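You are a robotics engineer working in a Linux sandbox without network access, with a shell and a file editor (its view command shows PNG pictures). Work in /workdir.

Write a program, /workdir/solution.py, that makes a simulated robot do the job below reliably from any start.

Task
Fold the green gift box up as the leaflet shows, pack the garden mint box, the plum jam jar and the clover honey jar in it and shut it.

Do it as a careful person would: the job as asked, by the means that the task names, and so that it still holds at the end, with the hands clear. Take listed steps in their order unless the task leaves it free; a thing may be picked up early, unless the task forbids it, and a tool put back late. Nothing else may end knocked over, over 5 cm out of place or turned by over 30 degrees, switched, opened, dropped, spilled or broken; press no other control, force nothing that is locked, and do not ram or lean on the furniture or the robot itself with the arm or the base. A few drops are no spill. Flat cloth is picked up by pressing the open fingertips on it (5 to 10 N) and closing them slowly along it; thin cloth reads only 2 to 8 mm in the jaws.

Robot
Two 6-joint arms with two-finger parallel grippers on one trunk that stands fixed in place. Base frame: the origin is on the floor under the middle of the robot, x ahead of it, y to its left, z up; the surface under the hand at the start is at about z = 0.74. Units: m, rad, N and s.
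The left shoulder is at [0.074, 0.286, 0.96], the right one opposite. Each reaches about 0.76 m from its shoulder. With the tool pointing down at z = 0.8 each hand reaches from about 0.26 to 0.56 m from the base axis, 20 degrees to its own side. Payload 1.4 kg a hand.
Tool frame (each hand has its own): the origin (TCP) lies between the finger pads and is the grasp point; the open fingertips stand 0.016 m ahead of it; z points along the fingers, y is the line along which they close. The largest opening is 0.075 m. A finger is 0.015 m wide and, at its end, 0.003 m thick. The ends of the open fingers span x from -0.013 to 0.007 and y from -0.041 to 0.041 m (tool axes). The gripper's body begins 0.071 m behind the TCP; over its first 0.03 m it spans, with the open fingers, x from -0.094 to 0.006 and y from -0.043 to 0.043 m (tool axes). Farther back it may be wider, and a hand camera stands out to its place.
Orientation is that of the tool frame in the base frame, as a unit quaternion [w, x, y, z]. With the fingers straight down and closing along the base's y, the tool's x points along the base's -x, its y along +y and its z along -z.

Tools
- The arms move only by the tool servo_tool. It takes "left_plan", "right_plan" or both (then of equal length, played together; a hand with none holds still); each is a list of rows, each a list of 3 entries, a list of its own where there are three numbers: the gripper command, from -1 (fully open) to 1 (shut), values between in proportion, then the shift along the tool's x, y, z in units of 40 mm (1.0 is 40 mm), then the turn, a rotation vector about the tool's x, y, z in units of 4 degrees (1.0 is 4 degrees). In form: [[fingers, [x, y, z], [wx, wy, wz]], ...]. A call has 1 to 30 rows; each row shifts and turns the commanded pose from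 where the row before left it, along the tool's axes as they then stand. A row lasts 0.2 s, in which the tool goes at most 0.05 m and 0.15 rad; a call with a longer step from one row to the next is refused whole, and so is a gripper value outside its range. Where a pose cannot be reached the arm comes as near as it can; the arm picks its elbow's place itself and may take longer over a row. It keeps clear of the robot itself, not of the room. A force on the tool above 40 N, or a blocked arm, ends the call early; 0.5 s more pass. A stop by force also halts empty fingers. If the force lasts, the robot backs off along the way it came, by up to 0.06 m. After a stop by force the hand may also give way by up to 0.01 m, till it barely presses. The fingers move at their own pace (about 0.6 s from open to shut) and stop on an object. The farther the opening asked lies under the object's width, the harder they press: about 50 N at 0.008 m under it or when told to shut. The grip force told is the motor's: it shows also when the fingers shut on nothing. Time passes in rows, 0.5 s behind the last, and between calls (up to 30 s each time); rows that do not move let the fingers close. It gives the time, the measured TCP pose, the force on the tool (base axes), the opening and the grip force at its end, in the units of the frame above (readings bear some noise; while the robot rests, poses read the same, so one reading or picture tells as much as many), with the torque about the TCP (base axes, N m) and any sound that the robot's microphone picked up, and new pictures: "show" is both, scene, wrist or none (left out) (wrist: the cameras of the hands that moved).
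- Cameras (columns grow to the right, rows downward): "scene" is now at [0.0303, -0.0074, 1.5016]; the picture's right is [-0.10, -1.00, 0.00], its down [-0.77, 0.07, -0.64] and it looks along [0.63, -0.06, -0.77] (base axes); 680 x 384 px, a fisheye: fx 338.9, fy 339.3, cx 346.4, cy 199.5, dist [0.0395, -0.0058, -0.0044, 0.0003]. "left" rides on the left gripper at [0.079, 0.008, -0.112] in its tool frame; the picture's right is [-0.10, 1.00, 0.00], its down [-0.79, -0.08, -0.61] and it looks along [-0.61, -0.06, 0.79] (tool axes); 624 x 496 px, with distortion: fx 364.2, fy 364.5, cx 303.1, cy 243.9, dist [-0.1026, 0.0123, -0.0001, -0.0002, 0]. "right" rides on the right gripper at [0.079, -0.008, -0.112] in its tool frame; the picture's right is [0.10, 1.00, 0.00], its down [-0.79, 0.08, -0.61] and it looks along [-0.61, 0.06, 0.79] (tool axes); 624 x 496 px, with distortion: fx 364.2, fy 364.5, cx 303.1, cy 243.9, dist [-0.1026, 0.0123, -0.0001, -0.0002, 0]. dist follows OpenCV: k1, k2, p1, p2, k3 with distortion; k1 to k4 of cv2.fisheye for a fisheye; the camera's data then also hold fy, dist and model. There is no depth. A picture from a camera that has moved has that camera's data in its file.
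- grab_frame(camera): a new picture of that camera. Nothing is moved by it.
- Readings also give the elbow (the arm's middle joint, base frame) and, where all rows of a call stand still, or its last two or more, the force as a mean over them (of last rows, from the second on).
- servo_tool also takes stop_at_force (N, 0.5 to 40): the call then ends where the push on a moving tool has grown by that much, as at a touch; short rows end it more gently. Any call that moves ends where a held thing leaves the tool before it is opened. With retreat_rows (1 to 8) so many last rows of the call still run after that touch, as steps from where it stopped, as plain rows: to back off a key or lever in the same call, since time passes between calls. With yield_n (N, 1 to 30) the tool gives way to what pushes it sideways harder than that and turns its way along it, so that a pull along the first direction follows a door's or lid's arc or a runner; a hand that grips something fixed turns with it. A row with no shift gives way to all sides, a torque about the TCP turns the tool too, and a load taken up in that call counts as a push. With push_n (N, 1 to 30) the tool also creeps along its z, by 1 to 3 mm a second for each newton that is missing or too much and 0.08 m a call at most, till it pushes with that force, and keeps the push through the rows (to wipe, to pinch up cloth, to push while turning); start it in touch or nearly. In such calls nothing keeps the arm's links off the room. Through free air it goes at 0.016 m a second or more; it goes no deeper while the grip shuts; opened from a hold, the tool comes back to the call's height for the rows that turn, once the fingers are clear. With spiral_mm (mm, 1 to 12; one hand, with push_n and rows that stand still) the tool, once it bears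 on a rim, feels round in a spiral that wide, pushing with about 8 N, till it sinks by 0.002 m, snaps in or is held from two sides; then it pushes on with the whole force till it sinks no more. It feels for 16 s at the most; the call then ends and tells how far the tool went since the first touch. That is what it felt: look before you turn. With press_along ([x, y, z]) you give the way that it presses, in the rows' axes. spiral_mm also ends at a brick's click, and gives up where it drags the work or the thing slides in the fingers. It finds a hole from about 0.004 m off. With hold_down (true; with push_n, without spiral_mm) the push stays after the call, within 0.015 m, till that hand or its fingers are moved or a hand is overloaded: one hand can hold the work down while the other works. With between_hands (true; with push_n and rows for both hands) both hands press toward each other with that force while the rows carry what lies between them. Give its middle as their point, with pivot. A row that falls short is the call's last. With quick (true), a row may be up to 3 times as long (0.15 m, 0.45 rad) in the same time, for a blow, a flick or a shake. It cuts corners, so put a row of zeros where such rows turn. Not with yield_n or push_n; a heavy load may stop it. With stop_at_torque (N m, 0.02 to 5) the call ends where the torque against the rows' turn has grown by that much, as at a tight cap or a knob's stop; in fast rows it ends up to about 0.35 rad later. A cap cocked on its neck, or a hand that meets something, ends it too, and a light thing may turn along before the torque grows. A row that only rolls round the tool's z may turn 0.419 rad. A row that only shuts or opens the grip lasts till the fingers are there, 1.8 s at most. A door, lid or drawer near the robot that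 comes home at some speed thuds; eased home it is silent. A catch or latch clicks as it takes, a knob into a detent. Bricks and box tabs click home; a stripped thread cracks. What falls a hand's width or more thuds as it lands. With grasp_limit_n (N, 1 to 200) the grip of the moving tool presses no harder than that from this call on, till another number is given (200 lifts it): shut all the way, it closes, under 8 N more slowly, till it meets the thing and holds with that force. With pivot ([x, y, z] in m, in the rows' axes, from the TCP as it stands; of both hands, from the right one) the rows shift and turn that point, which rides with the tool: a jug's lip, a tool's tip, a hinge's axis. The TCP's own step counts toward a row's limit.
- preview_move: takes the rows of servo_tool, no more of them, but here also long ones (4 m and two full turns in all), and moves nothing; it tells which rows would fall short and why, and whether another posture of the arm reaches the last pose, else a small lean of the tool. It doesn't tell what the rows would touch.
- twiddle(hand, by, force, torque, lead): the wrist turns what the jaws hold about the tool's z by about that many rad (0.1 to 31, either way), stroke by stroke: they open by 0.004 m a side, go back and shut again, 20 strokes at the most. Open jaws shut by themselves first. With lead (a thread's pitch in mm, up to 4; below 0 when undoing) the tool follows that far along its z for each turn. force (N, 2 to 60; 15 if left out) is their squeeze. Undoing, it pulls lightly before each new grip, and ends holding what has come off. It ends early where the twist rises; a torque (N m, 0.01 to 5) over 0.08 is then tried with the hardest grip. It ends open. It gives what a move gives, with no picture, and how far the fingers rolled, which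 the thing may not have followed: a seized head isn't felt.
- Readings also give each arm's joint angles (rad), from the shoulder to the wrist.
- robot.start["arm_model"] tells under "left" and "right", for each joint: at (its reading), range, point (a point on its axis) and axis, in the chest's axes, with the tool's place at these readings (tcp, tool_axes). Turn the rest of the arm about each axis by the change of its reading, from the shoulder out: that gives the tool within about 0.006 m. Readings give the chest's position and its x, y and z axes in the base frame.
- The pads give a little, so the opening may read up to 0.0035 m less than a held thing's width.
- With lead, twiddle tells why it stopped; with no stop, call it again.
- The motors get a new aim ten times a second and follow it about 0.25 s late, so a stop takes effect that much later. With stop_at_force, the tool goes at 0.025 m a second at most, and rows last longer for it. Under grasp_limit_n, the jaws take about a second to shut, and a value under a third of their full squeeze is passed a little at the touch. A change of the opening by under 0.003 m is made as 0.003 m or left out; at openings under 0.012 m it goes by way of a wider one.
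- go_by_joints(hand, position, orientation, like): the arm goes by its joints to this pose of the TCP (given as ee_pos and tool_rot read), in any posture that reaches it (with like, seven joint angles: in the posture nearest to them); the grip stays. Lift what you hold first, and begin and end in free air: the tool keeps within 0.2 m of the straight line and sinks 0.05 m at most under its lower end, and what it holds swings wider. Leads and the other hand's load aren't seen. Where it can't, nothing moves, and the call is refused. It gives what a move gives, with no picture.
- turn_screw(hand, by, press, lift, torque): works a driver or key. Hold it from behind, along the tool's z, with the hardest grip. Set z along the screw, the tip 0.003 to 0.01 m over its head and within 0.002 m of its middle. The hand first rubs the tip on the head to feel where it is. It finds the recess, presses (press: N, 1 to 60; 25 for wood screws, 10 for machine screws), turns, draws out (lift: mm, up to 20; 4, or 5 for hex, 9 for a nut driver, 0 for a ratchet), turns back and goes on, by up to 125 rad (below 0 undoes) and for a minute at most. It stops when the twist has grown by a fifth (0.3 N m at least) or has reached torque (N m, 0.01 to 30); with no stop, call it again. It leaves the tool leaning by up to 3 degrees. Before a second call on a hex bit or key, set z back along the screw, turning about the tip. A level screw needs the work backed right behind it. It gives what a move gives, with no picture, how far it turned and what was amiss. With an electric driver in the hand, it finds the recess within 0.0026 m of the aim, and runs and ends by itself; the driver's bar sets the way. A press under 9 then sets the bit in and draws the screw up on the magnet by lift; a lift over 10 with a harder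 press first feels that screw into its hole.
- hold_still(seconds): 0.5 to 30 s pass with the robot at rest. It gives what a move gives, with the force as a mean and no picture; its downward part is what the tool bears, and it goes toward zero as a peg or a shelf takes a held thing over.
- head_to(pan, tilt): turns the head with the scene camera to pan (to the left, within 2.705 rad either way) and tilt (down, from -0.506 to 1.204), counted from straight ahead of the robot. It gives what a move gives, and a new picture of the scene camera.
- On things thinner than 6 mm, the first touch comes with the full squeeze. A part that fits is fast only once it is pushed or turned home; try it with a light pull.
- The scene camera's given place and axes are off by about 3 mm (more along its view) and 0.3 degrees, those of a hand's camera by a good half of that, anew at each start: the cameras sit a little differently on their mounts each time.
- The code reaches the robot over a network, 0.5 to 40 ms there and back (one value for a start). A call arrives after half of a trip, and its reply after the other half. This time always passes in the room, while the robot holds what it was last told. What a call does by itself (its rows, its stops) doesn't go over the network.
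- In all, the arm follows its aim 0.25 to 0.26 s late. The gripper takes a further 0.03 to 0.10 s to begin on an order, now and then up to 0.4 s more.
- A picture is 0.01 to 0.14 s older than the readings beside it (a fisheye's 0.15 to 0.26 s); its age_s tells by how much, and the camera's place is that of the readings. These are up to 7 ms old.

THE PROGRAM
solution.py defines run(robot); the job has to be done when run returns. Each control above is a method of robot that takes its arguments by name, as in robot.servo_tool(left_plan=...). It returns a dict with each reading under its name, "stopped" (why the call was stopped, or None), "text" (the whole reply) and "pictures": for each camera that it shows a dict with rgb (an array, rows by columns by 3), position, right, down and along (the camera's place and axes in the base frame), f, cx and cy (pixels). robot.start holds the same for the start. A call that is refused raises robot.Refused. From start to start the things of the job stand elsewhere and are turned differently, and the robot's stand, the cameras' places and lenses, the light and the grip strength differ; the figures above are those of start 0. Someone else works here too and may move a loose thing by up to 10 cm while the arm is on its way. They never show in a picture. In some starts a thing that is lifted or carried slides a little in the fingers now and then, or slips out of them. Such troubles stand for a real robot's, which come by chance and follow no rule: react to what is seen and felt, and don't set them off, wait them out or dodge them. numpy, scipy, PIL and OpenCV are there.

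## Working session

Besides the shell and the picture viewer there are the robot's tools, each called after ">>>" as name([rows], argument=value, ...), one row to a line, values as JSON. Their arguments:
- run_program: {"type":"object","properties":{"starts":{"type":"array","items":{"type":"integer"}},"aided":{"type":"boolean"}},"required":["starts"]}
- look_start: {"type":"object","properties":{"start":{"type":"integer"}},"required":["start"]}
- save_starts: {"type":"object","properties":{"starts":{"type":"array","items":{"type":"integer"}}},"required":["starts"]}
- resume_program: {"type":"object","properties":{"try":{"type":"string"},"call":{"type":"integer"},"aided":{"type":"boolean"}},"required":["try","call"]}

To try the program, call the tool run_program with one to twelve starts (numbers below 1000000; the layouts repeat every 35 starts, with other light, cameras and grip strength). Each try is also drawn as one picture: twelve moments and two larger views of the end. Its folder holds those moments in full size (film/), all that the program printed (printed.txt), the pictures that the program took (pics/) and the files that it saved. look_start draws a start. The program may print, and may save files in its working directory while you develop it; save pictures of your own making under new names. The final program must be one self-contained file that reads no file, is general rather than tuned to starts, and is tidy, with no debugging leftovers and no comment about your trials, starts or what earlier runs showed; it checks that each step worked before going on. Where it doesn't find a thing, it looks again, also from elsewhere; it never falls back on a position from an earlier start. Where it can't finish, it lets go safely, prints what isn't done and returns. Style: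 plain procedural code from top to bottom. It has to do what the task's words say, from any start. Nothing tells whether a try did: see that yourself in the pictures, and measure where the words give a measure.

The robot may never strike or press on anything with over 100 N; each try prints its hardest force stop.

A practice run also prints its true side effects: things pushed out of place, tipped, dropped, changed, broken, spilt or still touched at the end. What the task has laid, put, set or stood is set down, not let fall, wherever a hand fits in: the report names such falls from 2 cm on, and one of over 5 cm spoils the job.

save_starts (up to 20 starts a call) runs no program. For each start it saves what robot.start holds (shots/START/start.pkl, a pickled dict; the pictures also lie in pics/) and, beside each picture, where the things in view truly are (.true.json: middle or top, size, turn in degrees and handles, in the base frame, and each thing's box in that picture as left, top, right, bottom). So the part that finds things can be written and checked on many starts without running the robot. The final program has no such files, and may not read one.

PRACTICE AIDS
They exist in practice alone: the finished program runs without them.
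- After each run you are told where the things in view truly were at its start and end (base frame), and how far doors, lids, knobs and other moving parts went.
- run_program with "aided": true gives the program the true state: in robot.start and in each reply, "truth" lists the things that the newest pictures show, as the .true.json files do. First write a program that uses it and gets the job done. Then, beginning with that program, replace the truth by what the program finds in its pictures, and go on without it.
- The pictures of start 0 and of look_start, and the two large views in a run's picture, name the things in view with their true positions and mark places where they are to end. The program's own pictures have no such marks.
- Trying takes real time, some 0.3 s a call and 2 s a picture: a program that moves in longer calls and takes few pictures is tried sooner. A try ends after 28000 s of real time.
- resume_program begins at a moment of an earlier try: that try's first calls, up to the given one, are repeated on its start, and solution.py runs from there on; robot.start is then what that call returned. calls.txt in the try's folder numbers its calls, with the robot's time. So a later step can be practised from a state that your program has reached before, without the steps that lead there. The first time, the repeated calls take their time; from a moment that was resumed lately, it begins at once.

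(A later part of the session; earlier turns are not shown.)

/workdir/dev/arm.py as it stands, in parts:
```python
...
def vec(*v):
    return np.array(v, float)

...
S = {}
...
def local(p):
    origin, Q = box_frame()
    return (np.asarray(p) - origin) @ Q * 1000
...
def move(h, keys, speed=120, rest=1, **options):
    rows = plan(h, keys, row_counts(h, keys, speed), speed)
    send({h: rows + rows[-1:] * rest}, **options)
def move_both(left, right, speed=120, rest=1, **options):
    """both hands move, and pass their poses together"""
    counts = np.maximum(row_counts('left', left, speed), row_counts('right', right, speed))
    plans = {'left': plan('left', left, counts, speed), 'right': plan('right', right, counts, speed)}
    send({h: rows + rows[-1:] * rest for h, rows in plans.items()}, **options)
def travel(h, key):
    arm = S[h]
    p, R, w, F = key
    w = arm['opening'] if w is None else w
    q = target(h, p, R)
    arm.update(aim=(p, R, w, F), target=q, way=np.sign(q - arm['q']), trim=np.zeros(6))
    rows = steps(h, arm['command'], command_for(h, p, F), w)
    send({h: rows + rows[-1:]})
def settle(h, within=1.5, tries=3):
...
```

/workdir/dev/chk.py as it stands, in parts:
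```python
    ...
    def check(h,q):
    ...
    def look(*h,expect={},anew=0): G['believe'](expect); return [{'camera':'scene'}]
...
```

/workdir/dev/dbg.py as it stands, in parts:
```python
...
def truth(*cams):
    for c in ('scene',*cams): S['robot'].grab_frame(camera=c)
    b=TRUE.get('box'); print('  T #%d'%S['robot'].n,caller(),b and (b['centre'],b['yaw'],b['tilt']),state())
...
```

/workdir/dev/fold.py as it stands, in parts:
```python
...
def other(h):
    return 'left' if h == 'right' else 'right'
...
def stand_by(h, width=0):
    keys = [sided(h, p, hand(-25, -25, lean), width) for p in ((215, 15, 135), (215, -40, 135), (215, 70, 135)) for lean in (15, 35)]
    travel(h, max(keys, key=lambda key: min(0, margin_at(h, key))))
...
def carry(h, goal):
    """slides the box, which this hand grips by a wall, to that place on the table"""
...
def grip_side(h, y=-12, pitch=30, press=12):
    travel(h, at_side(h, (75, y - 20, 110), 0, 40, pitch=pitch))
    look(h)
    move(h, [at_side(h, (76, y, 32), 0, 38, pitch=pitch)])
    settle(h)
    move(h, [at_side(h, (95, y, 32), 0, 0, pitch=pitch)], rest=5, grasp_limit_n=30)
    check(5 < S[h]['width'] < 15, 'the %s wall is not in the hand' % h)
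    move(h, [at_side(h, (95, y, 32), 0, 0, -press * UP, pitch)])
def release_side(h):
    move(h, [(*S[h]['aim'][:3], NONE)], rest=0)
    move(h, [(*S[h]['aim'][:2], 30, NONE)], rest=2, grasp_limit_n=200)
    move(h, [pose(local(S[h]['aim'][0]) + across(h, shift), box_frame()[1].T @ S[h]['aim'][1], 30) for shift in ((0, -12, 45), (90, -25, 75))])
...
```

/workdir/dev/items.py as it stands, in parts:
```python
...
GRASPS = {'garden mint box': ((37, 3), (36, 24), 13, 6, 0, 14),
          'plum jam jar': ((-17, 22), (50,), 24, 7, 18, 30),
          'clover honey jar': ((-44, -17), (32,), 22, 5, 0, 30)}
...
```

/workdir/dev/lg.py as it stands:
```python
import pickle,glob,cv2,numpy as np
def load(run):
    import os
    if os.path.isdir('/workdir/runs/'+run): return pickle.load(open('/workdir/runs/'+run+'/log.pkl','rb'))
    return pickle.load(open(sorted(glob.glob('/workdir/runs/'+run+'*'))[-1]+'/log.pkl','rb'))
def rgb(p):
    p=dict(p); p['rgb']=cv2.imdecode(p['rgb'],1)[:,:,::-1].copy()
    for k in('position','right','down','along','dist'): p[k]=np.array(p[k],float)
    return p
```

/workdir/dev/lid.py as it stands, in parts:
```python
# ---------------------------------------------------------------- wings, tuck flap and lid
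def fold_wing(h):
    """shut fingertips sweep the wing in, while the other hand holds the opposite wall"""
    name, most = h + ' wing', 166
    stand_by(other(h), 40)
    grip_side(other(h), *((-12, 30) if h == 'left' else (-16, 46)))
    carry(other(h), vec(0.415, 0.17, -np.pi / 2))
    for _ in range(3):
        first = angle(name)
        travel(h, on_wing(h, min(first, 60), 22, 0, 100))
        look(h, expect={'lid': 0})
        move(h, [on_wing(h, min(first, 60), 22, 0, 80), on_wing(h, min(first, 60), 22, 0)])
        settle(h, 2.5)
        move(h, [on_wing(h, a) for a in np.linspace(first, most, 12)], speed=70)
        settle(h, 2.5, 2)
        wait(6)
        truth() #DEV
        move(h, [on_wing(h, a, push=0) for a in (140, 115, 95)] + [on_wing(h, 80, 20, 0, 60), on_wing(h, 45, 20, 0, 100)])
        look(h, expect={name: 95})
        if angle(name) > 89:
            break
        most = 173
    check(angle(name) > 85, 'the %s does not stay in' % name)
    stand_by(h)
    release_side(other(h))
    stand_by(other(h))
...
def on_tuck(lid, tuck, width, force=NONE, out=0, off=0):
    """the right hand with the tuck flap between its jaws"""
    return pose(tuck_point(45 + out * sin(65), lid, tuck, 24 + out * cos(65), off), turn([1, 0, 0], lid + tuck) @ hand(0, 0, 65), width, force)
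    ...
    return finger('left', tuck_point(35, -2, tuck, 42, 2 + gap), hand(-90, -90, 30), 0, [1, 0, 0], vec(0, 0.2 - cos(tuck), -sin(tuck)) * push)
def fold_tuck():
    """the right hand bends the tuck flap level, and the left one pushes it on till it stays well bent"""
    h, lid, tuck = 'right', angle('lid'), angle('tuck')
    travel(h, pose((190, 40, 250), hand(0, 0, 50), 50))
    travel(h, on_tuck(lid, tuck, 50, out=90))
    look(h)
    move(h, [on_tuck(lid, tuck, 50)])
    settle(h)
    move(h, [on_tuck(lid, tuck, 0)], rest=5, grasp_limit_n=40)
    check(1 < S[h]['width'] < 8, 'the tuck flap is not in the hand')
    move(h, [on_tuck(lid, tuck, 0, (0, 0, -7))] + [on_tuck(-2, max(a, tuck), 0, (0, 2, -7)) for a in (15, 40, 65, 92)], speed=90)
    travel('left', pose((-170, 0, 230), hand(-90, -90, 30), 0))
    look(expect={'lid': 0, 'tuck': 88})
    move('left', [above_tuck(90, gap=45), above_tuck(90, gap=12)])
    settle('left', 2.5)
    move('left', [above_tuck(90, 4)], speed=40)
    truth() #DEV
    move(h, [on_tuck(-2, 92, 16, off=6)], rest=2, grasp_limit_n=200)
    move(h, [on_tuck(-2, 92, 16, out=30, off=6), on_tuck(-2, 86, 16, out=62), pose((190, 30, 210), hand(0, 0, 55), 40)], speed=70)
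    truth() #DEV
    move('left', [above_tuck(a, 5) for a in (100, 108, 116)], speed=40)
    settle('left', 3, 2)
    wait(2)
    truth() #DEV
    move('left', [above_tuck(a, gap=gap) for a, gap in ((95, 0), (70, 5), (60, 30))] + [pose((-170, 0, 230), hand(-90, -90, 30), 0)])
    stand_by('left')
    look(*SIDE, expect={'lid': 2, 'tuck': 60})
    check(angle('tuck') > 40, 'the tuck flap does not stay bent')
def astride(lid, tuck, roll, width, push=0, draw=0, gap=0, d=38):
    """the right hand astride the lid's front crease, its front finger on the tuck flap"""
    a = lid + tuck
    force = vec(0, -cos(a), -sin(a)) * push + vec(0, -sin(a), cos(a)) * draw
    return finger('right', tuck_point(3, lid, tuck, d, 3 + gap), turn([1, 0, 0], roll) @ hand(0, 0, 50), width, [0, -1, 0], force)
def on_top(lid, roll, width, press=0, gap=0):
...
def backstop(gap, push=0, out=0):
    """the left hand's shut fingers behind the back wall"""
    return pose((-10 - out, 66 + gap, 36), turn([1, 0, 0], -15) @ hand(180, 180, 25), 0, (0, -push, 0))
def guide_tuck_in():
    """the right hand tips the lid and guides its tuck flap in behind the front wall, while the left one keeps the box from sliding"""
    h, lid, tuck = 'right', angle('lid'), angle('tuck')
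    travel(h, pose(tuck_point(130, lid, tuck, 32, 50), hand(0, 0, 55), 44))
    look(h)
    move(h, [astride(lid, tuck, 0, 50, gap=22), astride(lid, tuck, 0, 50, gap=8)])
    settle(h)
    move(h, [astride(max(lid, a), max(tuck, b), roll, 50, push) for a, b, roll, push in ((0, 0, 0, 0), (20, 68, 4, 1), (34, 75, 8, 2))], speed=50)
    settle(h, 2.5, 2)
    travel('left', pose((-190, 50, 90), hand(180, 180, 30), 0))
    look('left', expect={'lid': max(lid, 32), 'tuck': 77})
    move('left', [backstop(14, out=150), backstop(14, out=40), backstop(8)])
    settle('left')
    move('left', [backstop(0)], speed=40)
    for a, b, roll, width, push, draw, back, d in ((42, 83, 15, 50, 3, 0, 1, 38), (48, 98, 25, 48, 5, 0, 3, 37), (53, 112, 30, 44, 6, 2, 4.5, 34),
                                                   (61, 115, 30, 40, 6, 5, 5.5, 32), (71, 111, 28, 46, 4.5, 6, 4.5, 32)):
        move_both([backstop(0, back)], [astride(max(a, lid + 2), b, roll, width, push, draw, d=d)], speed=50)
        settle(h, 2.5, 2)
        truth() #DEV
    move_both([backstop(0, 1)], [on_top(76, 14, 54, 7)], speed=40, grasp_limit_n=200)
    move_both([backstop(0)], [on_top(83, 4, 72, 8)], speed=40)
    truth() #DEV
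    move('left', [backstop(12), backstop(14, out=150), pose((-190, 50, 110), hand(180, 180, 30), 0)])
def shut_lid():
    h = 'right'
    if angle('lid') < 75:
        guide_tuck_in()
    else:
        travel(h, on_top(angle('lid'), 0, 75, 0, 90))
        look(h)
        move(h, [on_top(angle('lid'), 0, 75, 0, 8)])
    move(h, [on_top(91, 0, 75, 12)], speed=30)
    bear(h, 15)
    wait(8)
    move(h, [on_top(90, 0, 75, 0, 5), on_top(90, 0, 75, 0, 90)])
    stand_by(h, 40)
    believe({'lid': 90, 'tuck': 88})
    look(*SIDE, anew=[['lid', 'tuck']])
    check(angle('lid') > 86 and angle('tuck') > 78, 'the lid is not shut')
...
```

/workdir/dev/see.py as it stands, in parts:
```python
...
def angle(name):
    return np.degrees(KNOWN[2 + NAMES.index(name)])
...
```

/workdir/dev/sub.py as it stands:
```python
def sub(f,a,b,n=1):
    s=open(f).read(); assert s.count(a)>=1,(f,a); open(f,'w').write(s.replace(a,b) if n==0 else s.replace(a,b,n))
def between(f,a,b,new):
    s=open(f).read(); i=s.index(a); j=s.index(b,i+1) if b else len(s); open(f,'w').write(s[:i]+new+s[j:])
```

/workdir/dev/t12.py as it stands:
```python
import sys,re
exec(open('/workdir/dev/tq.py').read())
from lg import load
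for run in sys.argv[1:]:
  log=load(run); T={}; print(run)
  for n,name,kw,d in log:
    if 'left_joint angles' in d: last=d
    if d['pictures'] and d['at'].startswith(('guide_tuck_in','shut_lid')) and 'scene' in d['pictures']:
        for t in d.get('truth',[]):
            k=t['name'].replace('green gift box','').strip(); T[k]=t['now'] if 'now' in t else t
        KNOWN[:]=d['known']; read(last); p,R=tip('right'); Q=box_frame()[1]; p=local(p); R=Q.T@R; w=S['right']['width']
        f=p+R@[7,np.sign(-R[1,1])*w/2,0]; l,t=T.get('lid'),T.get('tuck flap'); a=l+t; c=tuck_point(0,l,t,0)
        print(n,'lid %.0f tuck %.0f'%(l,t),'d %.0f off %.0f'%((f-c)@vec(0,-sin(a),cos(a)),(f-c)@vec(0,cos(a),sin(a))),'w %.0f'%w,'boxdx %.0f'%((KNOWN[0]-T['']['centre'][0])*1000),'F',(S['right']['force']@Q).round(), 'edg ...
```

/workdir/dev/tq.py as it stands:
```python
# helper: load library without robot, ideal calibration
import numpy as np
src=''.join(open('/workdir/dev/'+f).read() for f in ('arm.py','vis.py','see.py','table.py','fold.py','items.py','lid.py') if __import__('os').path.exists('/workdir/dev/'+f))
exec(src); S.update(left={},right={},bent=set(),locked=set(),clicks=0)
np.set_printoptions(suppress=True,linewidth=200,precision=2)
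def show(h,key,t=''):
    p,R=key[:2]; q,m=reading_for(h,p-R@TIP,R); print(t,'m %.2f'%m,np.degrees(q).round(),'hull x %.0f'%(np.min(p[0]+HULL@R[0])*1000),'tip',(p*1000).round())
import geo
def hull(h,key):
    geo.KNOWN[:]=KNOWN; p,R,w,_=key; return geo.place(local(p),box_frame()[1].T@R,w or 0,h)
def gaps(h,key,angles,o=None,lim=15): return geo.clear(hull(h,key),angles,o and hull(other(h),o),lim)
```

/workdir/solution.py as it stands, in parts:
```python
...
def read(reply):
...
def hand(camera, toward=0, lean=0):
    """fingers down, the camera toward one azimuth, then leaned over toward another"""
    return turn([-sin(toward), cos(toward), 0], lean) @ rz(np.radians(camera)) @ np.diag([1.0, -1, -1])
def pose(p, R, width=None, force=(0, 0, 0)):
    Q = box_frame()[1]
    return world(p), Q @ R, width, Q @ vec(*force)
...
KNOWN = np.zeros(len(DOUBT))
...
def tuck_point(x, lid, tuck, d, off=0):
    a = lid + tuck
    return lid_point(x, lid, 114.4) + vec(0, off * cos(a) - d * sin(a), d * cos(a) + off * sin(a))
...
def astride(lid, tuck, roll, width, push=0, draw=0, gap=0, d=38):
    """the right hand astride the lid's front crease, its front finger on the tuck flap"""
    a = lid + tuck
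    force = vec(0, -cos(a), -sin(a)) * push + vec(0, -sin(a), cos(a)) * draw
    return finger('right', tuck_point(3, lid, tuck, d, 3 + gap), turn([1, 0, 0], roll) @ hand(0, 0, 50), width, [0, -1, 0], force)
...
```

```bash
cd /workdir/dev && sed -n 1403,1408p ../solution.py | cut -c1-200; cat > t11.py <<'E'
exec(open('/workdir/dev/tq.py').read())
KNOWN[:3]=.415,.17,-np.pi/2
for lid,tuck in((2,60),(-3,55),(15,48)):
  for k in (pose(tuck_point(130, lid, tuck, 32, 50), hand(0, 0, 55), 44),astride(lid,tuck,0,50,gap=22),astride(lid,tuck,0,50,gap=8),astride(lid,tuck,0,50),astride(lid,tuck,10,50,gap=12),astride(lid,tuck,20,50,gap=12)): show('right',k,str(lid))
E
python3 t11.py
```

```text
    """the right hand tips the lid and guides its tuck flap in behind the front wall, while the left one keeps the box from sliding"""
    h, lid, tuck = 'right', angle('lid'), angle('tuck')
    travel(h, pose(tuck_point(130, lid, tuck, 32, 50), hand(0, 0, 55), 44))
    look(h)
    move(h, [astride(lid, tuck, 0, 50, gap=22), astride(lid, tuck, 0, 50, gap=8)])
    settle(h)
2 m 0.73 [ 28.  34.  70.  43. -46. -47.] hull x 423 tip [466.  40. 978.]
2 m -0.25 [ 41.  66.  14.  62. -35. -36.] hull x 431 tip [474. 171. 964.]
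2 m -0.02 [ 41.  67.  14.  61. -35. -36.] hull x 425 tip [468. 171. 952.]
2 m 0.10 [ 42.  62.  27.  53. -35. -36.] hull x 421 tip [464. 171. 945.]
2 m 0.48 [ 43.  51.  46.  40. -29. -40.] hull x 405 tip [468. 171. 960.]
2 m 1.04 [ 45.  42.  62.  27. -22. -44.] hull x 381 tip [466. 171. 964.]
-3 m 0.72 [ 27.  39.  61.  47. -47. -49.] hull x 444 tip [487.  40. 978.]
-3 m -0.59 [ 40.  66.  14.  62. -36. -38.] hull x 448 tip [491. 171. 967.]
-3 m -0.33 [ 40.  67.  14.  61. -36. -37.] hull x 440 tip [483. 171. 956.]
-3 m -0.19 [ 41.  68.  14.  61. -35. -37.] hull x 435 tip [478. 171. 950.]
-3 m 0.19 [ 42.  57.  33.  47. -30. -41.] hull x 421 tip [484. 171. 964.]
-3 m 0.77 [ 44.  46.  55.  30. -23. -44.] hull x 396 tip [482. 171. 968.]
15 m 0.74 [ 30.  28.  80.  37. -45. -45.] hull x 397 tip [440.  40. 974.]
15 m 0.23 [ 43.  55.  35.  51. -34. -35.] hull x 405 tip [448. 171. 960.]
15 m 0.45 [ 43.  52.  44.  44. -34. -34.] hull x 399 tip [442. 171. 947.]
15 m 0.57 [ 44.  50.  49.  41. -34. -34.] hull x 395 tip [438. 171. 940.]
15 m 0.91 [ 45.  44.  59.  33. -27. -38.] hull x 379 tip [442. 171. 955.]
15 m 1.16 [ 48.  37.  71.  22. -21. -42.] hull x 355 tip [440. 171. 959.]
```

```bash
cd /workdir/dev && cat > ed.py <<'E'
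from sub import *
sub('lid.py',"[astride(lid, tuck, 0, 50, gap=22), astride(lid, tuck, 0, 50, gap=8)]","[astride(lid, tuck, 16, 50, gap=22), astride(lid, tuck, 14, 50, gap=8)]")
sub('lid.py',"((0, 0, 0, 0), (20, 68, 4, 1), (34, 75, 8, 2))","((0, 0, 14, 0), (20, 68, 8, 1), (34, 75, 10, 2))")
E
python3 ed.py && ./mk tidy && python3 chk.py 5 f 2>&1| grep -E "Err|tuck|wing|shut|sim" | cut -c1-200; ./mk lid wings 082_start22 082_start24
```

```text
5 sim time, calls [784. 396.]
grip_wing:12<raise_back:6 l.plate/table 3@5
hold_lid:2<raise_back:23 l.plate/left wing 9@5
hold_lid:2<roll_side:14 l.plate/left wing 9@5
release_lid:1<fold_back_and_right:8 l.plate/left wing 10@5
guide_tuck_in:7<shut_lid:3 r.plate/tuck 6@5
guide_tuck_in:11<shut_lid:3 l.q4 3@5
guide_tuck_in:13<shut_lid:3 l.plate/lid 9@5
guide_tuck_in:16<shut_lid:3 l.plate/lid 9@5, r.plate/tuck 0@5
guide_tuck_in:19<shut_lid:3 l.plate/lid 9@5, r.plate/tuck 0@5, r.wrist/tuck 8@5, r.plate/lid 10@5
guide_tuck_in:20<shut_lid:3 l.plate/lid 9@5, r.plate/lid 4@5, r.plate/tuck 0@5, r.plate/right wing 7@5, r.wrist/tuck 4@5
guide_tuck_in:22<shut_lid:3 l.q4 3@5
shut_lid:8<close_lid:2 r.plate/lid 0@5, r.plate/tuck 0@5, r.plate/right wing 6@5, r.wrist/tuck 0@5
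bear:8<shut_lid:9 r.plate/lid 0@5, r.plate/tuck 0@5, r.plate/right wing 6@5, r.wrist/tuck 0@5
shut_lid:11<close_lid:2 r.plate/lid 0@5, r.plate/tuck 0@5, r.plate/right wing 6@5, r.wrist/tuck 0@5
stand_by:2<shut_lid:12 r.f-/lid 3@5, r.f-/tuck 4@5, r.f+/tuck 8@5
resume 082_start22 1256
resume 082_start24 964
```

>>> resume_program(try="082_start22", call=1256, aided=true)

```text
start 22: the program ran to its end; ended at 1522 s after 105 calls; force stops 0; side effects: gift tray was pushed out of place; picture: runs/083_start22/film.png
truly, at the start (base frame, m): green gift box middle [0.391, 0.318, 0.741], turned -124.0 degrees; garden mint box middle [0.277, -0.127, 0.758], turned 128.0 degrees; green gift box inside top [0.394, 0.316, 0.743], turned -124.0 degrees; plum jam jar middle [0.409, -0.026, 0.764], turned 128.0 degrees; clover honey jar middle [0.343, -0.076, 0.764], turned 128.0 degrees; preserves tray middle [0.341, -0.078, 0.745], turned 128.0 degrees; green gift box front wall middle [0.316, 0.368, 0.741], turned to 0.0 degrees (shut 90.0, open 0.0); green gift box right front ear middle [0.249, 0.268, 0.741], turned to -0.0 degrees (shut 90.0, open 0.0); green gift box right outer wall middle [0.318, 0.21, 0.741], turned to -0.0 degrees (shut 90.0, open 0.0); green gift box right inner wall middle [0.279, 0.153, 0.741], turned to 0.0 degrees (shut 90.0, open 0.0); green gift box right wall top middle [0.298, 0.181, 0.741], turned to 0.0 degrees (shut 90.0, open 0.0); green gift box back wall middle [0.466, 0.267, 0.741], turned to -0.0 degrees (shut 90.0, open 0.0); green gift box right back ear middle [0.397, 0.167, 0.741], turned to 0.0 degrees (shut 90.0, open 0.0); green gift box left front ear middle [0.385, 0.468, 0.741], turned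 to -0.0 degrees (shut 90.0, open 0.0); green gift box left outer wall middle [0.464, 0.425, 0.741], turned to -0.0 degrees (shut 90.0, open 0.0); green gift box right lid wing middle [0.478, 0.125, 0.741], turned to 0.0 degrees (shut 90.0, open 0.0)
truly, at the end (base frame, m): green gift box middle [0.422, 0.124, 0.741], turned -71.0 degrees; garden mint box middle [0.414, 0.083, 0.756], turned -162.0 degrees; green gift box inside top [0.426, 0.125, 0.743], turned -71.0 degrees; plum jam jar middle [0.439, 0.157, 0.762], turned 135.0 degrees; clover honey jar middle [0.397, 0.168, 0.762], turned -179.0 degrees; green gift box left lid wing middle [0.43, 0.216, 0.863], turned to 97.9 degrees (shut 90.0, open 0.0); green gift box right lid wing middle [0.486, 0.058, 0.863], turned to 97.3 degrees (shut 90.0, open 0.0); green gift box left wall top middle [0.39, 0.214, 0.805], turned to 84.1 degrees (shut 90.0, open 0.0); green gift box right wall top middle [0.454, 0.034, 0.805], turned to 86.9 degrees (shut 90.0, open 0.0); green gift box left outer wall middle [0.389, 0.217, 0.773], turned to 89.6 degrees (shut 90.0, open 0.0); green gift box right outer wall middle [0.455, 0.031, 0.773], turned to 89.6 degrees (shut 90.0, open 0.0); green gift box left inner wall middle [0.392, 0.21, 0.774], turned to 95.2 degrees (shut 90.0, open 0.0); green gift box right inner wall middle [0.452, 0.038, 0.774], turned to 92.4 degrees (shut 90.0, open 0.0); green gift box left front ear middle [0.36, 0.203, 0.772], turned to 89.5 degrees (shut 90.0, open 0.0); green gift box right front ear middle [0.423, 0.023, 0.772], turned to 89.5 degrees (shut 90.0, open 0.0); green gift box lid middle [0.48, 0.144, 0.862], turned to -1.1 degrees (shut 90.0, open 0.0)
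truly, parts that move: green gift box front wall turns from 90 (shut) to 0 (open) degrees: 0 at the start, 0 to 156.9 on the way, 90.1 at the end; green gift box right front ear turns from 90 (shut) to 0 (open) degrees: -0 at the start, -64.7 to 158.2 on the way, 89.5 at the end; green gift box right outer wall turns from 90 (shut) to 0 (open) degrees: -0 at the start, -0 to 90.5 on the way, 89.6 at the end; green gift box right inner wall turns from 90 (shut) to 0 (open) degrees: 0 at the start, 0 to 139.3 on the way, 92.4 at the end; green gift box right wall top turns from 90 (shut) to 0 (open) degrees: 0 at the start, -0.8 to 90.9 on the way, 86.9 at the end; green gift box back wall turns from 90 (shut) to 0 (open) degrees: -0 at the start, -0.1 to 91.2 on the way, 89.3 at the end; green gift box right back ear turns from 90 (shut) to 0 (open) degrees: 0 at the start, 0 to 148.8 on the way, 89.5 at the end; green gift box left front ear turns from 90 (shut) to 0 (open) degrees: -0 at the start, -64.7 to 155.1 on the way, 89.5 at the end
RuntimeError: a place is out of the right arm's reach
```

```bash
cd /workdir/dev; W=170 ./lk 083_start22 0 200 '.' | sed -E 's/F=[89][0-9] rfe.*lbe=9[0-9]/../' | grep -v "^ *File\|\^\^" | head -60
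```

```text
L #4 fold_tuck:5 412 175 -87 err 5 5 1 241/3,64/11 | .. lw=99
 m #5 fold_tuck:6 r [41.2 67 198.7] err [-4 -1 -4] F [2 -4 -0] w 50.5 0.1
 m #7 fold_tuck:7 settled r [44.1 69 203.4] err [-1 1 1] F [-1 3 0] w 50.5 0.0
 m #8 fold_tuck:8 r [43.4 70.2 205] err [-2 2 2] F [-2 4 -0] w 2.2 37.0
 m #9 fold_tuck:10 r [43.9 37.6 175.3] err [-1 -2 -4] F [-0 -2 7] w 2.4 37.6
L #11 fold_tuck:12 416 174 -87 err 6 5 -0 216/0 lid -3(1) tuck 92(91) | .. lw=99 tuck=91
 m #12 fold_tuck:13 l [-34.4 28.5 199.5] err [1 -0 2] F [0 0 0] w 0.0 45.9
 m #12 fold_tuck:14 settled l [-34.4 28.5 199.5] err [1 -0 2] F [0 0 0] w 0.0 45.9
 m #13 fold_tuck:15 l [-36.9 23.8 183.9] err [-2 -4 -2] F [-0 -0 4] w 0.0 45.7
 T #14 fold_tuck:16 ([0.41, 0.169, 0.742], -87.0, 0) .. lw=99 tuck=92
 m #15 fold_tuck:17 r [40 39.3 184.1] err [-5 -1 -1] F [0 -1 -2] w 16.2 0.0
 m #16 fold_tuck:18 r [190.8 30.1 210.9] err [1 0 1] F [-1 -4 -1] w 40.2 0.0
 T #17 fold_tuck:19 ([0.41, 0.169, 0.741], -87.0, 0) .. lw=99 tuck=93
 m #18 fold_tuck:20 l [-37.8 34.5 169.7] err [-3 4 3] F [-1 -1 4] w 0.0 46.0
 m #20 fold_tuck:21 settled l [-36.4 32.2 169.8] err [-1 1 3] F [-2 -4 4] w 0.0 46.3
 T #22 fold_tuck:23 ([0.41, 0.169, 0.743], -87.0, 2) .. lw=99 tuck=115
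 m #23 fold_tuck:24 l [-167.1 -1.4 234.8] err [3 -1 5] F [0 3 2] w 0.0 46.3
L #27 fold_tuck:26 416 175 -87 err 6 6 -0 315/5,43/21,112/8 lid -6(-1) tuck 66(67) | .. lw=9
L #30 guide_tuck_in:4 416 175 -87 err 6 6 -0 307/6,51/14 | .. lw=99 tuck=67
 m #31 guide_tuck_in:5 r [-6.6 60.3 237.3] err [-5 -6 20] F [-1 3 1] w 51.0 0.1
 m #34 guide_tuck_in:6 settled r [-4.9 69.7 236.3] err [-3 3 18] F [0 -0 -1] w 51.0 0.1
 m #35 guide_tuck_in:7 r [-7.3 -3.4 177.6] err [-6 14 18] F [-2 3 3] w 51.3 0.7
 m #37 guide_tuck_in:8 settled r [0.3 -19.9 156] err [2 -3 -3] F [2 -4 3] w 51.0 0.1
L #40 guide_tuck_in:10 416 174 -86 err 6 5 1 237/1,38/18 lid -5(1) tuck 122(115) | .. lw=99 
 m #41 guide_tuck_in:11 l [-7.5 73.1 37.8] err [3 -1 2] F [1 4 -1] w 0.0 46.2
 m #44 guide_tuck_in:12 settled l [-10.8 73.9 34.5] err [-1 -0 -2] F [1 1 0] w 0.0 46.0
 m #45 guide_tuck_in:13 l [-7.6 72.7 39.3] err [2 7 3] F [-0 6 -0] w 0.0 45.7
 m #46 guide_tuck_in:16 l [-8.7 72.1 39.5] err [1 6 3] F [-0 0 -1] w 0.0 46.2
 m #46 guide_tuck_in:16 r [-7.4 -24 150.9] err [-6 3 9] F [-2 1 3] w 51.0 0.0
 m #48 guide_tuck_in:17 settled r [-4.9 -29.1 142.9] err [-3 -2 1] F [-0 -3 7] w 51.0 0.1
 T #49 guide_tuck_in:18 ([0.415, 0.168, 0.741], -85.0, 0) .. lid=8 lw=99 tuck=115
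 m #50 guide_tuck_in:16 l [-9.5 64.1 40.9] err [0 -2 5] F [0 -1 -0] w 0.0 46.6
 m #50 guide_tuck_in:16 r [20.2 -12.9 112.5] err [22 16 -15] F [-2 2 0] w 47.8 0.0
 m #52 guide_tuck_in:17 settled r [7.2 -18 125.7] err [9 11 -1] F [-1 -0 -2] w 47.8 0.0
 T #53 guide_tuck_in:18 ([0.41, 0.165, 0.741], -81.0, 0) .. lid=2 lw=99 tuck=67
 m #54 guide_tuck_in:16 l [-10.5 59.8 41.9] err [-0 -6 6] F [-1 -0 0] w 0.0 46.2
 m #54 guide_tuck_in:16 r [13.9 -7.9 116.3] err [15 19 -1] F [0 1 2] w 44.8 0.1
 m #56 guide_tuck_in:17 settled r [4.4 -22.3 114.9] err [6 4 -2] F [1 -1 -0] w 44.8 0.1
 T #57 guide_tuck_in:18 ([0.407, 0.165, 0.741], -80.0, 0) .. lid=2 lw=99 tuck=66
 m #58 guide_tuck_in:16 l [-11.7 54.5 42.2] err [-2 -11 6] F [-0 -1 1] w 0.0 45.7
 m #58 guide_tuck_in:16 r [17.9 -28.5 75.2] err [19 2 -28] F [1 -0 2] w 38.9 0.1
 m #60 guide_tuck_in:17 settled r [7 -30.1 90.8] err [8 1 -12] F [1 -1 -2] w 38.9 0.0
 T #61 guide_tuck_in:18 ([0.406, 0.165, 0.741], -79.0, 0) .. lid=2 lw=98 tuck=66
 m #62 guide_tuck_in:16 l [-11.7 54.3 42.3] err [-2 -12 6] F [-0 1 1] w 0.0 46.6
 m #62 guide_tuck_in:16 r [10.7 -31.1 67.1] err [12 1 -18] F [1 -1 1] w 45.9 0.0
 m #64 guide_tuck_in:17 settled r [4.2 -31.1 74.1] err [6 1 -11] F [0 -1 -0] w 45.9 0.0
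 T #65 guide_tuck_in:18 ([0.405, 0.165, 0.741], -79.0, 0) .. lid=2 lw=98 tuck=66
 m #66 guide_tuck_in:19 l [-11 57.6 43.3] err [-1 -8 7] F [-0 -4 0] w 0.0 46.5
 m #66 guide_tuck_in:19 r [2.6 -53 62.8] err [4 -14 -21] F [1 -1 2] w 54.3 0.0
 m #67 guide_tuck_in:20 l [-10.5 63.4 42] err [-1 -3 6] F [-1 0 0] w 0.0 46.2
 m #67 guide_tuck_in:20 r [4.9 -54 58] err [6 -4 -21] F [0 -1 3] w 72.1 0.0
 T #68 guide_tuck_in:21 ([0.381, 0.161, 0.742], -79.0, 0) .. lw=98 tuck=66
 m #69 guide_tuck_in:22 l [-192.8 52.6 119.5] err [-3 3 10] F [-1 3 -0] w 0.0 46.2
 m #70 shut_lid:8 r [7.4 -52.5 53.1] err [9 0 -18] F [2 -3 10] w 75.1 0.1
 m #71 shut_lid:9 r [5.8 -54.4 52.8] err [7 -2 -19] F [-0 2 14] w 74.8 0.0
 m #71 shut_lid:9 bear 17 r [5.8 -54.4 52.8] err [7 -2 -19] F [-0 2 14] w 74.8 0.0
 m #73 shut_lid:11 r [9.1 -55.3 144.8] err [11 -3 -18] F [0 0 -4] w 75.1 0.2
L #77 shut_lid:14 427 128 -71 err 5 4 0 309/2,79/10,171/16 lid -3(-1) tuck 54(56) | .. lw=98 
Trying again, as the lid is not shut
 m #78 ease_off:3 l [-218.4 105 119.9] err [1 -1 0] F [-0 -0 -1] w 0.0 46.1
```

```bash
cd /workdir/dev
cat > ed.py <<'E'
from sub import *
between('lid.py',"def fold_tuck():","    move(h, [on_tuck(lid, tuck, 0, (0, 0, -7))]",'''def grip_tuck():
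    h, width = 'right', np.interp(angle('tuck'), (0, 60), (50, 32))
    travel(h, pose((190, 40, 250), hand(0, 0, 50), width))
    travel(h, on_tuck(angle('lid'), angle('tuck'), width, out=90))
    look(h, expect={name: angle(name) for name in ('lid', 'tuck')})
    lid, tuck = angle('lid'), angle('tuck')
    move(h, [on_tuck(lid, tuck, width, out=55)])
    settle(h, 2.5)
    move(h, [on_tuck(lid, tuck, width)], speed=70)
    settle(h)
    move(h, [on_tuck(lid, tuck, 0)], rest=5, grasp_limit_n=40)
    check(1 < S[h]['width'] < 8, 'the tuck flap is not in the hand')
    return lid, tuck
def fold_tuck():
    """the right hand bends the tuck flap level, and the left one pushes it on till it stays well bent"""
    h, (lid, tuck) = 'right', grip_tuck()
''')
sub('lid.py',"for a in (100, 108, 116)]","for a in (98, 105, 112)]")
sub('lid.py',"""    check(angle('tuck') > 40, 'the tuck flap does not stay bent')
""","""    check(angle('tuck') > 45, 'the tuck flap does not stay bent')
def tip_lid():
    \"\"\"the right hand pulls the lid forward by its tuck flap, which breaks the lid's crease in\"\"\"
    h, (lid, tuck) = 'right', grip_tuck()
    move(h, [on_tuck(lid, tuck, 0, (0, 0, -7))] + [on_tuck(a, b, 0, (0, -f, -g)) for a, b, f, g in ((8, 62, 3, 7), (18, 60, 3, 6), (28, 57, 1, 5), (35, 53, 0, 4))], speed=70)
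    settle(h, 3)
    truth() #DEV
    move(h, [on_tuck(20, 60, 0)], rest=0)
    move(h, [on_tuck(20, 60, 26, off=6)], rest=2, grasp_limit_n=200)
    move(h, [on_tuck(20, 60, 26, out=40, off=6), on_tuck(20, 54, 26, out=80)])
    look(h, expect={'lid': 14, 'tuck': 60})
    check(angle('lid') > 5, 'the lid does not stay tipped')
""")
between('lid.py',"    move(h, [astride(lid, tuck, 16, 50","    move_both([backstop(0, 1)]",'''    move(h, [astride(lid, tuck, 8, 46, gap=22), astride(lid, tuck, 6, 46, gap=8)])
    settle(h)
    move(h, [astride(max(lid, a), max(tuck, b), 6, 46, push) for a, b, push in ((0, 0, 0), (26, 70, 1), (35, 78, 2))], speed=50)
    settle(h, 2.5, 2)
    travel('left', pose((-190, 50, 90), hand(180, 180, 30), 0))
    look('left', expect={'lid': max(lid, 32), 'tuck': 80})
    move('left', [backstop(14, out=150), backstop(14, out=40), backstop(8)])
    settle('left')
    move('left', [backstop(0)], speed=40)
    for a, b, roll, width, push, draw, back in ((42, 87, 14, 46, 3.5, 0, 1), (48, 99, 24, 44, 5, 1, 3), (54, 112, 30, 42, 6, 3, 4.5),
                                                (61, 115, 30, 40, 6, 5, 5.5), (71, 111, 28, 46, 4.5, 6, 4.5)):
        move_both([backstop(0, back)], [astride(max(a, lid + 2), b, roll, width, push, draw)], speed=50)
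        settle(h, 2.5, 2)
        truth() #DEV
''')
sub('lid.py',"gap=0, d=38):","gap=0):")
sub('lid.py',"tuck_point(3, lid, tuck, d, 3 + gap)","tuck_point(3, lid, tuck, 33, 3 + gap)")
sub('lid.py',"""    h = 'right'
    if angle('lid') < 75:
""","""    h = 'right'
    if angle('lid') < 6:
        if np.abs((LID_PLACE - KNOWN[:3]) / [0.02, 0.03, 0.15]).max() > 1:
            hold_for_lid('left')
            release_side('left')
            stand_by('left')
        tip_lid()
    if angle('lid') < 75:
""")
sub('lid.py',"""def fold_wing(h):""","""LID_PLACE = vec(0.415, 0.17, -np.pi / 2)
def hold_for_lid(h):
    stand_by(h, 40)
    grip_side(h, *((-12, 30) if h == 'right' else (-16, 46)))
    carry(h, LID_PLACE)
def fold_wing(h):""")
sub('lid.py',"""    stand_by(other(h), 40)
    grip_side(other(h), *((-12, 30) if h == 'left' else (-16, 46)))
    carry(other(h), vec(0.415, 0.17, -np.pi / 2))
""","""    hold_for_lid(other(h))
""")
E
python3 ed.py && ./mk tidy && python3 chk.py 5 f 2>&1| grep -E "Err|tuck|tip_|shut|sim" | grep -v "plate/lid" | cut -c1-200; ./mk lid wings 082_start22 082_start24
```

```text
5 sim time, calls [800. 406.]
tip_lid:3<shut_lid:7 r.q4 1@5
guide_tuck_in:3<shut_lid:9 r.f+/right wing 8@5, r.f-/lid 4@5, r.f-/tuck 9@5, r.f-/right wing 5@5
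guide_tuck_in:7<shut_lid:9 r.plate/tuck 9@5
stand_by:2<shut_lid:18 r.f-/lid 3@5, r.f-/tuck 4@5, r.f+/tuck 8@5
resume 082_start22 1256
resume 082_start24 964
```

```bash
cd /workdir/dev && python3 - <<'E'
from sub import *
sub('lid.py',"on_tuck(20, 54, 26, out=80)","on_tuck(20, 52, 26, out=80), on_tuck(20, 40, 26, out=100)")
E
./mk tidy && python3 chk.py 5 f 2>&1| grep -E "Err|tuck|tip_|sim" | grep -v "plate/lid" | cut -c1-200; ./mk lid wings 082_start22 082_start24
```

```text
5 sim time, calls [800. 406.]
tip_lid:3<shut_lid:7 r.q4 1@5
guide_tuck_in:7<shut_lid:9 r.plate/tuck 9@5
guide_tuck_in:22<shut_lid:9 l.q4 3@5
stand_by:2<shut_lid:18 r.f-/lid 3@5, r.f-/tuck 4@5, r.f+/tuck 8@5
resume 082_start22 1256
resume 082_start24 964
```

>>> resume_program(try="082_start22", call=1256, aided=true)

```text
start 22: the program ran to its end; ended at 1504 s after 102 calls; force stops 0; side effects: gift tray was pushed out of place; picture: runs/084_start22/film.png
truly, at the start (base frame, m): green gift box middle [0.391, 0.318, 0.741], turned -124.0 degrees; garden mint box middle [0.277, -0.127, 0.758], turned 128.0 degrees; green gift box inside top [0.394, 0.316, 0.743], turned -124.0 degrees; plum jam jar middle [0.409, -0.026, 0.764], turned 128.0 degrees; clover honey jar middle [0.343, -0.076, 0.764], turned 128.0 degrees; preserves tray middle [0.341, -0.078, 0.745], turned 128.0 degrees; green gift box front wall middle [0.316, 0.368, 0.741], turned to 0.0 degrees (shut 90.0, open 0.0); green gift box right front ear middle [0.249, 0.268, 0.741], turned to -0.0 degrees (shut 90.0, open 0.0); green gift box right outer wall middle [0.318, 0.21, 0.741], turned to -0.0 degrees (shut 90.0, open 0.0); green gift box right inner wall middle [0.279, 0.153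, 0.741], turned to 0.0 degrees (shut 90.0, open 0.0); green gift box right wall top middle [0.298, 0.181, 0.741], turned to 0.0 degrees (shut 90.0, open 0.0); green gift box back wall middle [0.466, 0.267, 0.741], turned to -0.0 degrees (shut 90.0, open 0.0); green gift box right back ear middle [0.397, 0.167, 0.741], turned to 0.0 degrees (shut 90.0, open 0.0); green gift box left front ear middle [0.385, 0.468, 0.741], turned to -0.0 degrees (shut 90.0, open 0.0); green gift box left outer wall middle [0.464, 0.425, 0.741], turned to -0.0 degrees (shut 90.0, open 0.0); green gift box right lid wing middle [0.478, 0.125, 0.741], turned to 0.0 degrees (shut 90.0, open 0.0)
truly, at the end (base frame, m): green gift box middle [0.419, 0.169, 0.741], turned -85.0 degrees; garden mint box middle [0.403, 0.127, 0.756], turned -177.0 degrees; green gift box left wall top middle [0.41, 0.264, 0.805], turned to 84.2 degrees (shut 90.0, open 0.0); green gift box left outer wall middle [0.41, 0.267, 0.773], turned to 89.6 degrees (shut 90.0, open 0.0); green gift box left lid wing middle [0.408, 0.252, 0.793], turned to 98.6 degrees (shut 90.0, open 0.0); green gift box right wall top middle [0.428, 0.074, 0.805], turned to 87.1 degrees (shut 90.0, open 0.0); green gift box right lid wing middle [0.423, 0.086, 0.793], turned to 100.4 degrees (shut 90.0, open 0.0); green gift box right outer wall middle [0.428, 0.071, 0.773], turned to 89.6 degrees (shut 90.0, open 0.0); green gift box lid middle [0.42, 0.169, 0.815], turned to 78.2 degrees (shut 90.0, open 0.0); green gift box back wall middle [0.477, 0.174, 0.773], turned to 91.1 degrees (shut 90.0, open 0.0); green gift box tuck flap middle [0.364, 0.164, 0.798], turned to 99.3 degrees (shut 90.0, open 0.0); green gift box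 front wall middle [0.36, 0.163, 0.773], turned to 89.5 degrees (shut 90.0, open 0.0); preserves tray middle [0.346, -0.293, 0.745], turned 128.0 degrees; box leaflet middle [0.771, 0.329, 0.873], turned -88.0 degrees
truly, parts that move: green gift box front wall turns from 90 (shut) to 0 (open) degrees: 0 at the start, 0 to 156.9 on the way, 89.5 at the end; green gift box right front ear turns from 90 (shut) to 0 (open) degrees: -0 at the start, -64.7 to 158.2 on the way, 89.5 at the end; green gift box right outer wall turns from 90 (shut) to 0 (open) degrees: -0 at the start, -0 to 90.5 on the way, 89.6 at the end; green gift box right inner wall turns from 90 (shut) to 0 (open) degrees: 0 at the start, 0 to 139.3 on the way, 92.2 at the end; green gift box right wall top turns from 90 (shut) to 0 (open) degrees: 0 at the start, -0.8 to 90.9 on the way, 87.1 at the end; green gift box back wall turns from 90 (shut) to 0 (open) degrees: -0 at the start, -0.1 to 91.2 on the way, 91.1 at the end; green gift box right back ear turns from 90 (shut) to 0 (open) degrees: 0 at the start, 0 to 148.8 on the way, 89.5 at the end; green gift box left front ear turns from 90 (shut) to 0 (open) degrees: -0 at the start, -64.7 to 155.1 on the way, 89.5 at the end
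```

```bash
cd /workdir/dev && r=$(ls ../runs | tail -1); W=150 ./lk $r 0 200 | sed -E 's/F=[89][0-9] rfe.*lbe=9[0-9]/../' | head -30; python3 t12.py $r
```

```text
L #4 grip_tuck:4 412 175 -87 err 5 5 1 236/4,72/7 lid -6(-1) tuck -1(-1) | F=90 rfe=90 ro=90 ri=92 rt=87 B=89 rbe=90 lfe=90 lo=90 rw=101 lt=84 li=95 l
L #12 fold_tuck:5 417 175 -87 err 6 5 0 221/0 lid -4(1) tuck 93(91) | ..
 T #17 fold_tuck:9 ([0.411, 0.17, 0.742], -87.0, 0) .. lw=99 tuck=92
 T #20 fold_tuck:12 ([0.411, 0.17, 0.742], -87.0, 0) .. lw=99 tuck=94
 T #23 fold_tuck:16 ([0.411, 0.17, 0.743], -87.0, 2) .. lw=99 tuck=114
L #28 fold_tuck:19 416 175 -87 err 4 5 -0 319/3,51/20,97/9 lid -5(-1) tuck 64(64) | F=90 rfe=90 ro=90 ri=92 rt=87 B=89 rbe=90 lfe=90 lo=90 rw=101 lt=8
L #32 grip_tuck:4 417 176 -88 err 5 6 -1 328/4,122/19 lid -5(-1) tuck 63(64) | F=90 rfe=90 ro=90 ri=92 rt=87 B=89 rbe=90 lfe=90 lo=90 rw=101 lt=84 li=
 T #46 tip_lid:5 ([0.413, 0.169, 0.741], -87.0, 0) .. lid=35 lw=99 tuck=
L #53 tip_lid:9 418 177 -88 err 6 6 -0 277/10,93/14 lid 15(35) tuck 61(62) | F=90 rfe=90 ro=90 ri=92 rt=87 B=91 rbe=90 lfe=90 lo=90 rw=100 lt=84 li=95
L #56 guide_tuck_in:4 417 177 -88 err 5 6 0 277/12,85/6 | .. lid=17 lw=9
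L #64 guide_tuck_in:10 418 177 -87 err 6 6 1 219/8,38/37 lid 24(28) tuck 99(89) | F=90 rfe=90 ro=90 ri=92 rt=87 B=91 rbe=90 lfe=90 lo=90 rw=100 lt=84 
 T #73 guide_tuck_in:18 ([0.412, 0.171, 0.741], -88.0, 0) .. lid=32 lw=9
 T #77 guide_tuck_in:18 ([0.412, 0.171, 0.741], -88.0, 0) .. lid=36 lw=9
 T #81 guide_tuck_in:18 ([0.415, 0.172, 0.741], -88.0, 0) .. lid=47 lw=9
! #82 guide_tuck_in:16 STOP stopped in row 3 (right hand): the held thing left the tool; the commanded pose is now the measured one
 T #86 guide_tuck_in:18 ([0.419, 0.169, 0.741], -85.0, 0) .. lid=66 lw=9
 T #90 guide_tuck_in:18 ([0.419, 0.169, 0.741], -85.0, 0) .. lid=76 lw=9
 T #93 guide_tuck_in:21 ([0.419, 0.169, 0.741], -85.0, 0) .. lid=78 lw=9
L #102 shut_lid:20 423 173 -85 err 4 4 -0 278/0,52/42,149/5 lid 93(78) tuck 82(99) | F=90 rfe=90 ro=90 ri=92 rt=87 B=91 rbe=90 lfe=90 lo=90 rw=100 lt=
084_start22
55 lid 17 tuck 62 d 47 off 45 w 44 boxdx 6 F [ 2. -2. -1.] edge [-28. 185.]
63 lid 28 tuck 89 d 48 off 3 w 44 boxdx 5 F [-2.  2.  1.] edge [-43. 141.]
73 lid 32 tuck 103 d 50 off 7 w 44 boxdx 6 F [-2.  3.  1.] edge [-40. 122.]
77 lid 36 tuck 113 d 51 off 8 w 44 boxdx 6 F [-2.  1.  1.] edge [-36. 109.]
81 lid 47 tuck 115 d 45 off 2 w 42 boxdx 3 F [-1.  1.  2.] edge [-41.  89.]
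86 lid 66 tuck 111 d 34 off -3 w 40 boxdx -1 F [-0. -3. -0.] edge [-48.  55.]
90 lid 76 tuck 110 d 31 off -2 w 45 boxdx -1 F [ 1. -2.  0.] edge [-45.  37.]
93 lid 78 tuck 99 d 22 off 23 w 72 boxdx -1 F [ 0. -2.  6.] edge [-54.  32.]
100 lid 78 tuck 99 d -48 off -44 w 40 boxdx -1 F [ 2. -4. -1.] edge [-54.  32.]
```

```bash
cd /workdir/dev && cat > t13.py <<'E'
import sys
exec(open('/workdir/dev/tq.py').read())
from lg import load
for run in sys.argv[1:]:
  log=load(run); T={}; prev={}; print(run)
  for n,name,kw,d in log:
    if d['pictures']:
        for t in d.get('truth',[]): T[t['name']]=t
        b=T.get('green gift box')
        for k in GRASPS:
            if k in [t['name'] for t in d.get('truth',[])] and b:
                KNOWN[:3]=*b['centre'][:2],np.radians(b['yaw']); p=local(T[k]['centre'])
                if abs(p[0])<90 and abs(p[1])<60 and np.abs(p-prev.get(k,0)).max()>2.5: prev[k]=p; print(n,d['at'],k[:5],p.round(),round(T[k]['yaw']-b['yaw']),T[k].get('tilt'))
E
python3 t13.py 082_start22 084_start22 082_start24 078_start30; python3 dr.py 084_start22 100 101 102
```

```text
082_start22
1058 pack:7 garde [ 42. -20.  16.] -91 0
1103 pack:7 plum  [-14.  35.  22.] 208 0
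1159 pack:7 clove [-42. -14.  22.] -97 0
1315 guide_tuck_in:21 garde [ 41. -17.  16.] 270 0
1363 guide_tuck_in:18 clove [-46. -11.  22.] 262 0
084_start22
3 grip_tuck:4 garde [ 42. -19.  16.] -90 0
3 grip_tuck:4 plum  [-15.  35.  22.] 208 0
3 grip_tuck:4 clove [-43. -15.  22.] 263 0
23 fold_tuck:16 clove [-43. -12.  24.] 263 2
86 guide_tuck_in:18 clove [-45. -13.  22.] 262 0
082_start24
773 pack:7 garde [41.  5. 16.] -89 0
823 pack:7 plum  [-14.  37.  22.] -8 0
866 pack:7 clove [-39. -16.  22.] -5 0
078_start30
695 pack:7 garde [39. -0. 16.] -88 0
733 pack:7 plum  [-18.  37.  22.] -43 0
773 pack:7 clove [-42. -12.  22.] -36 0
```

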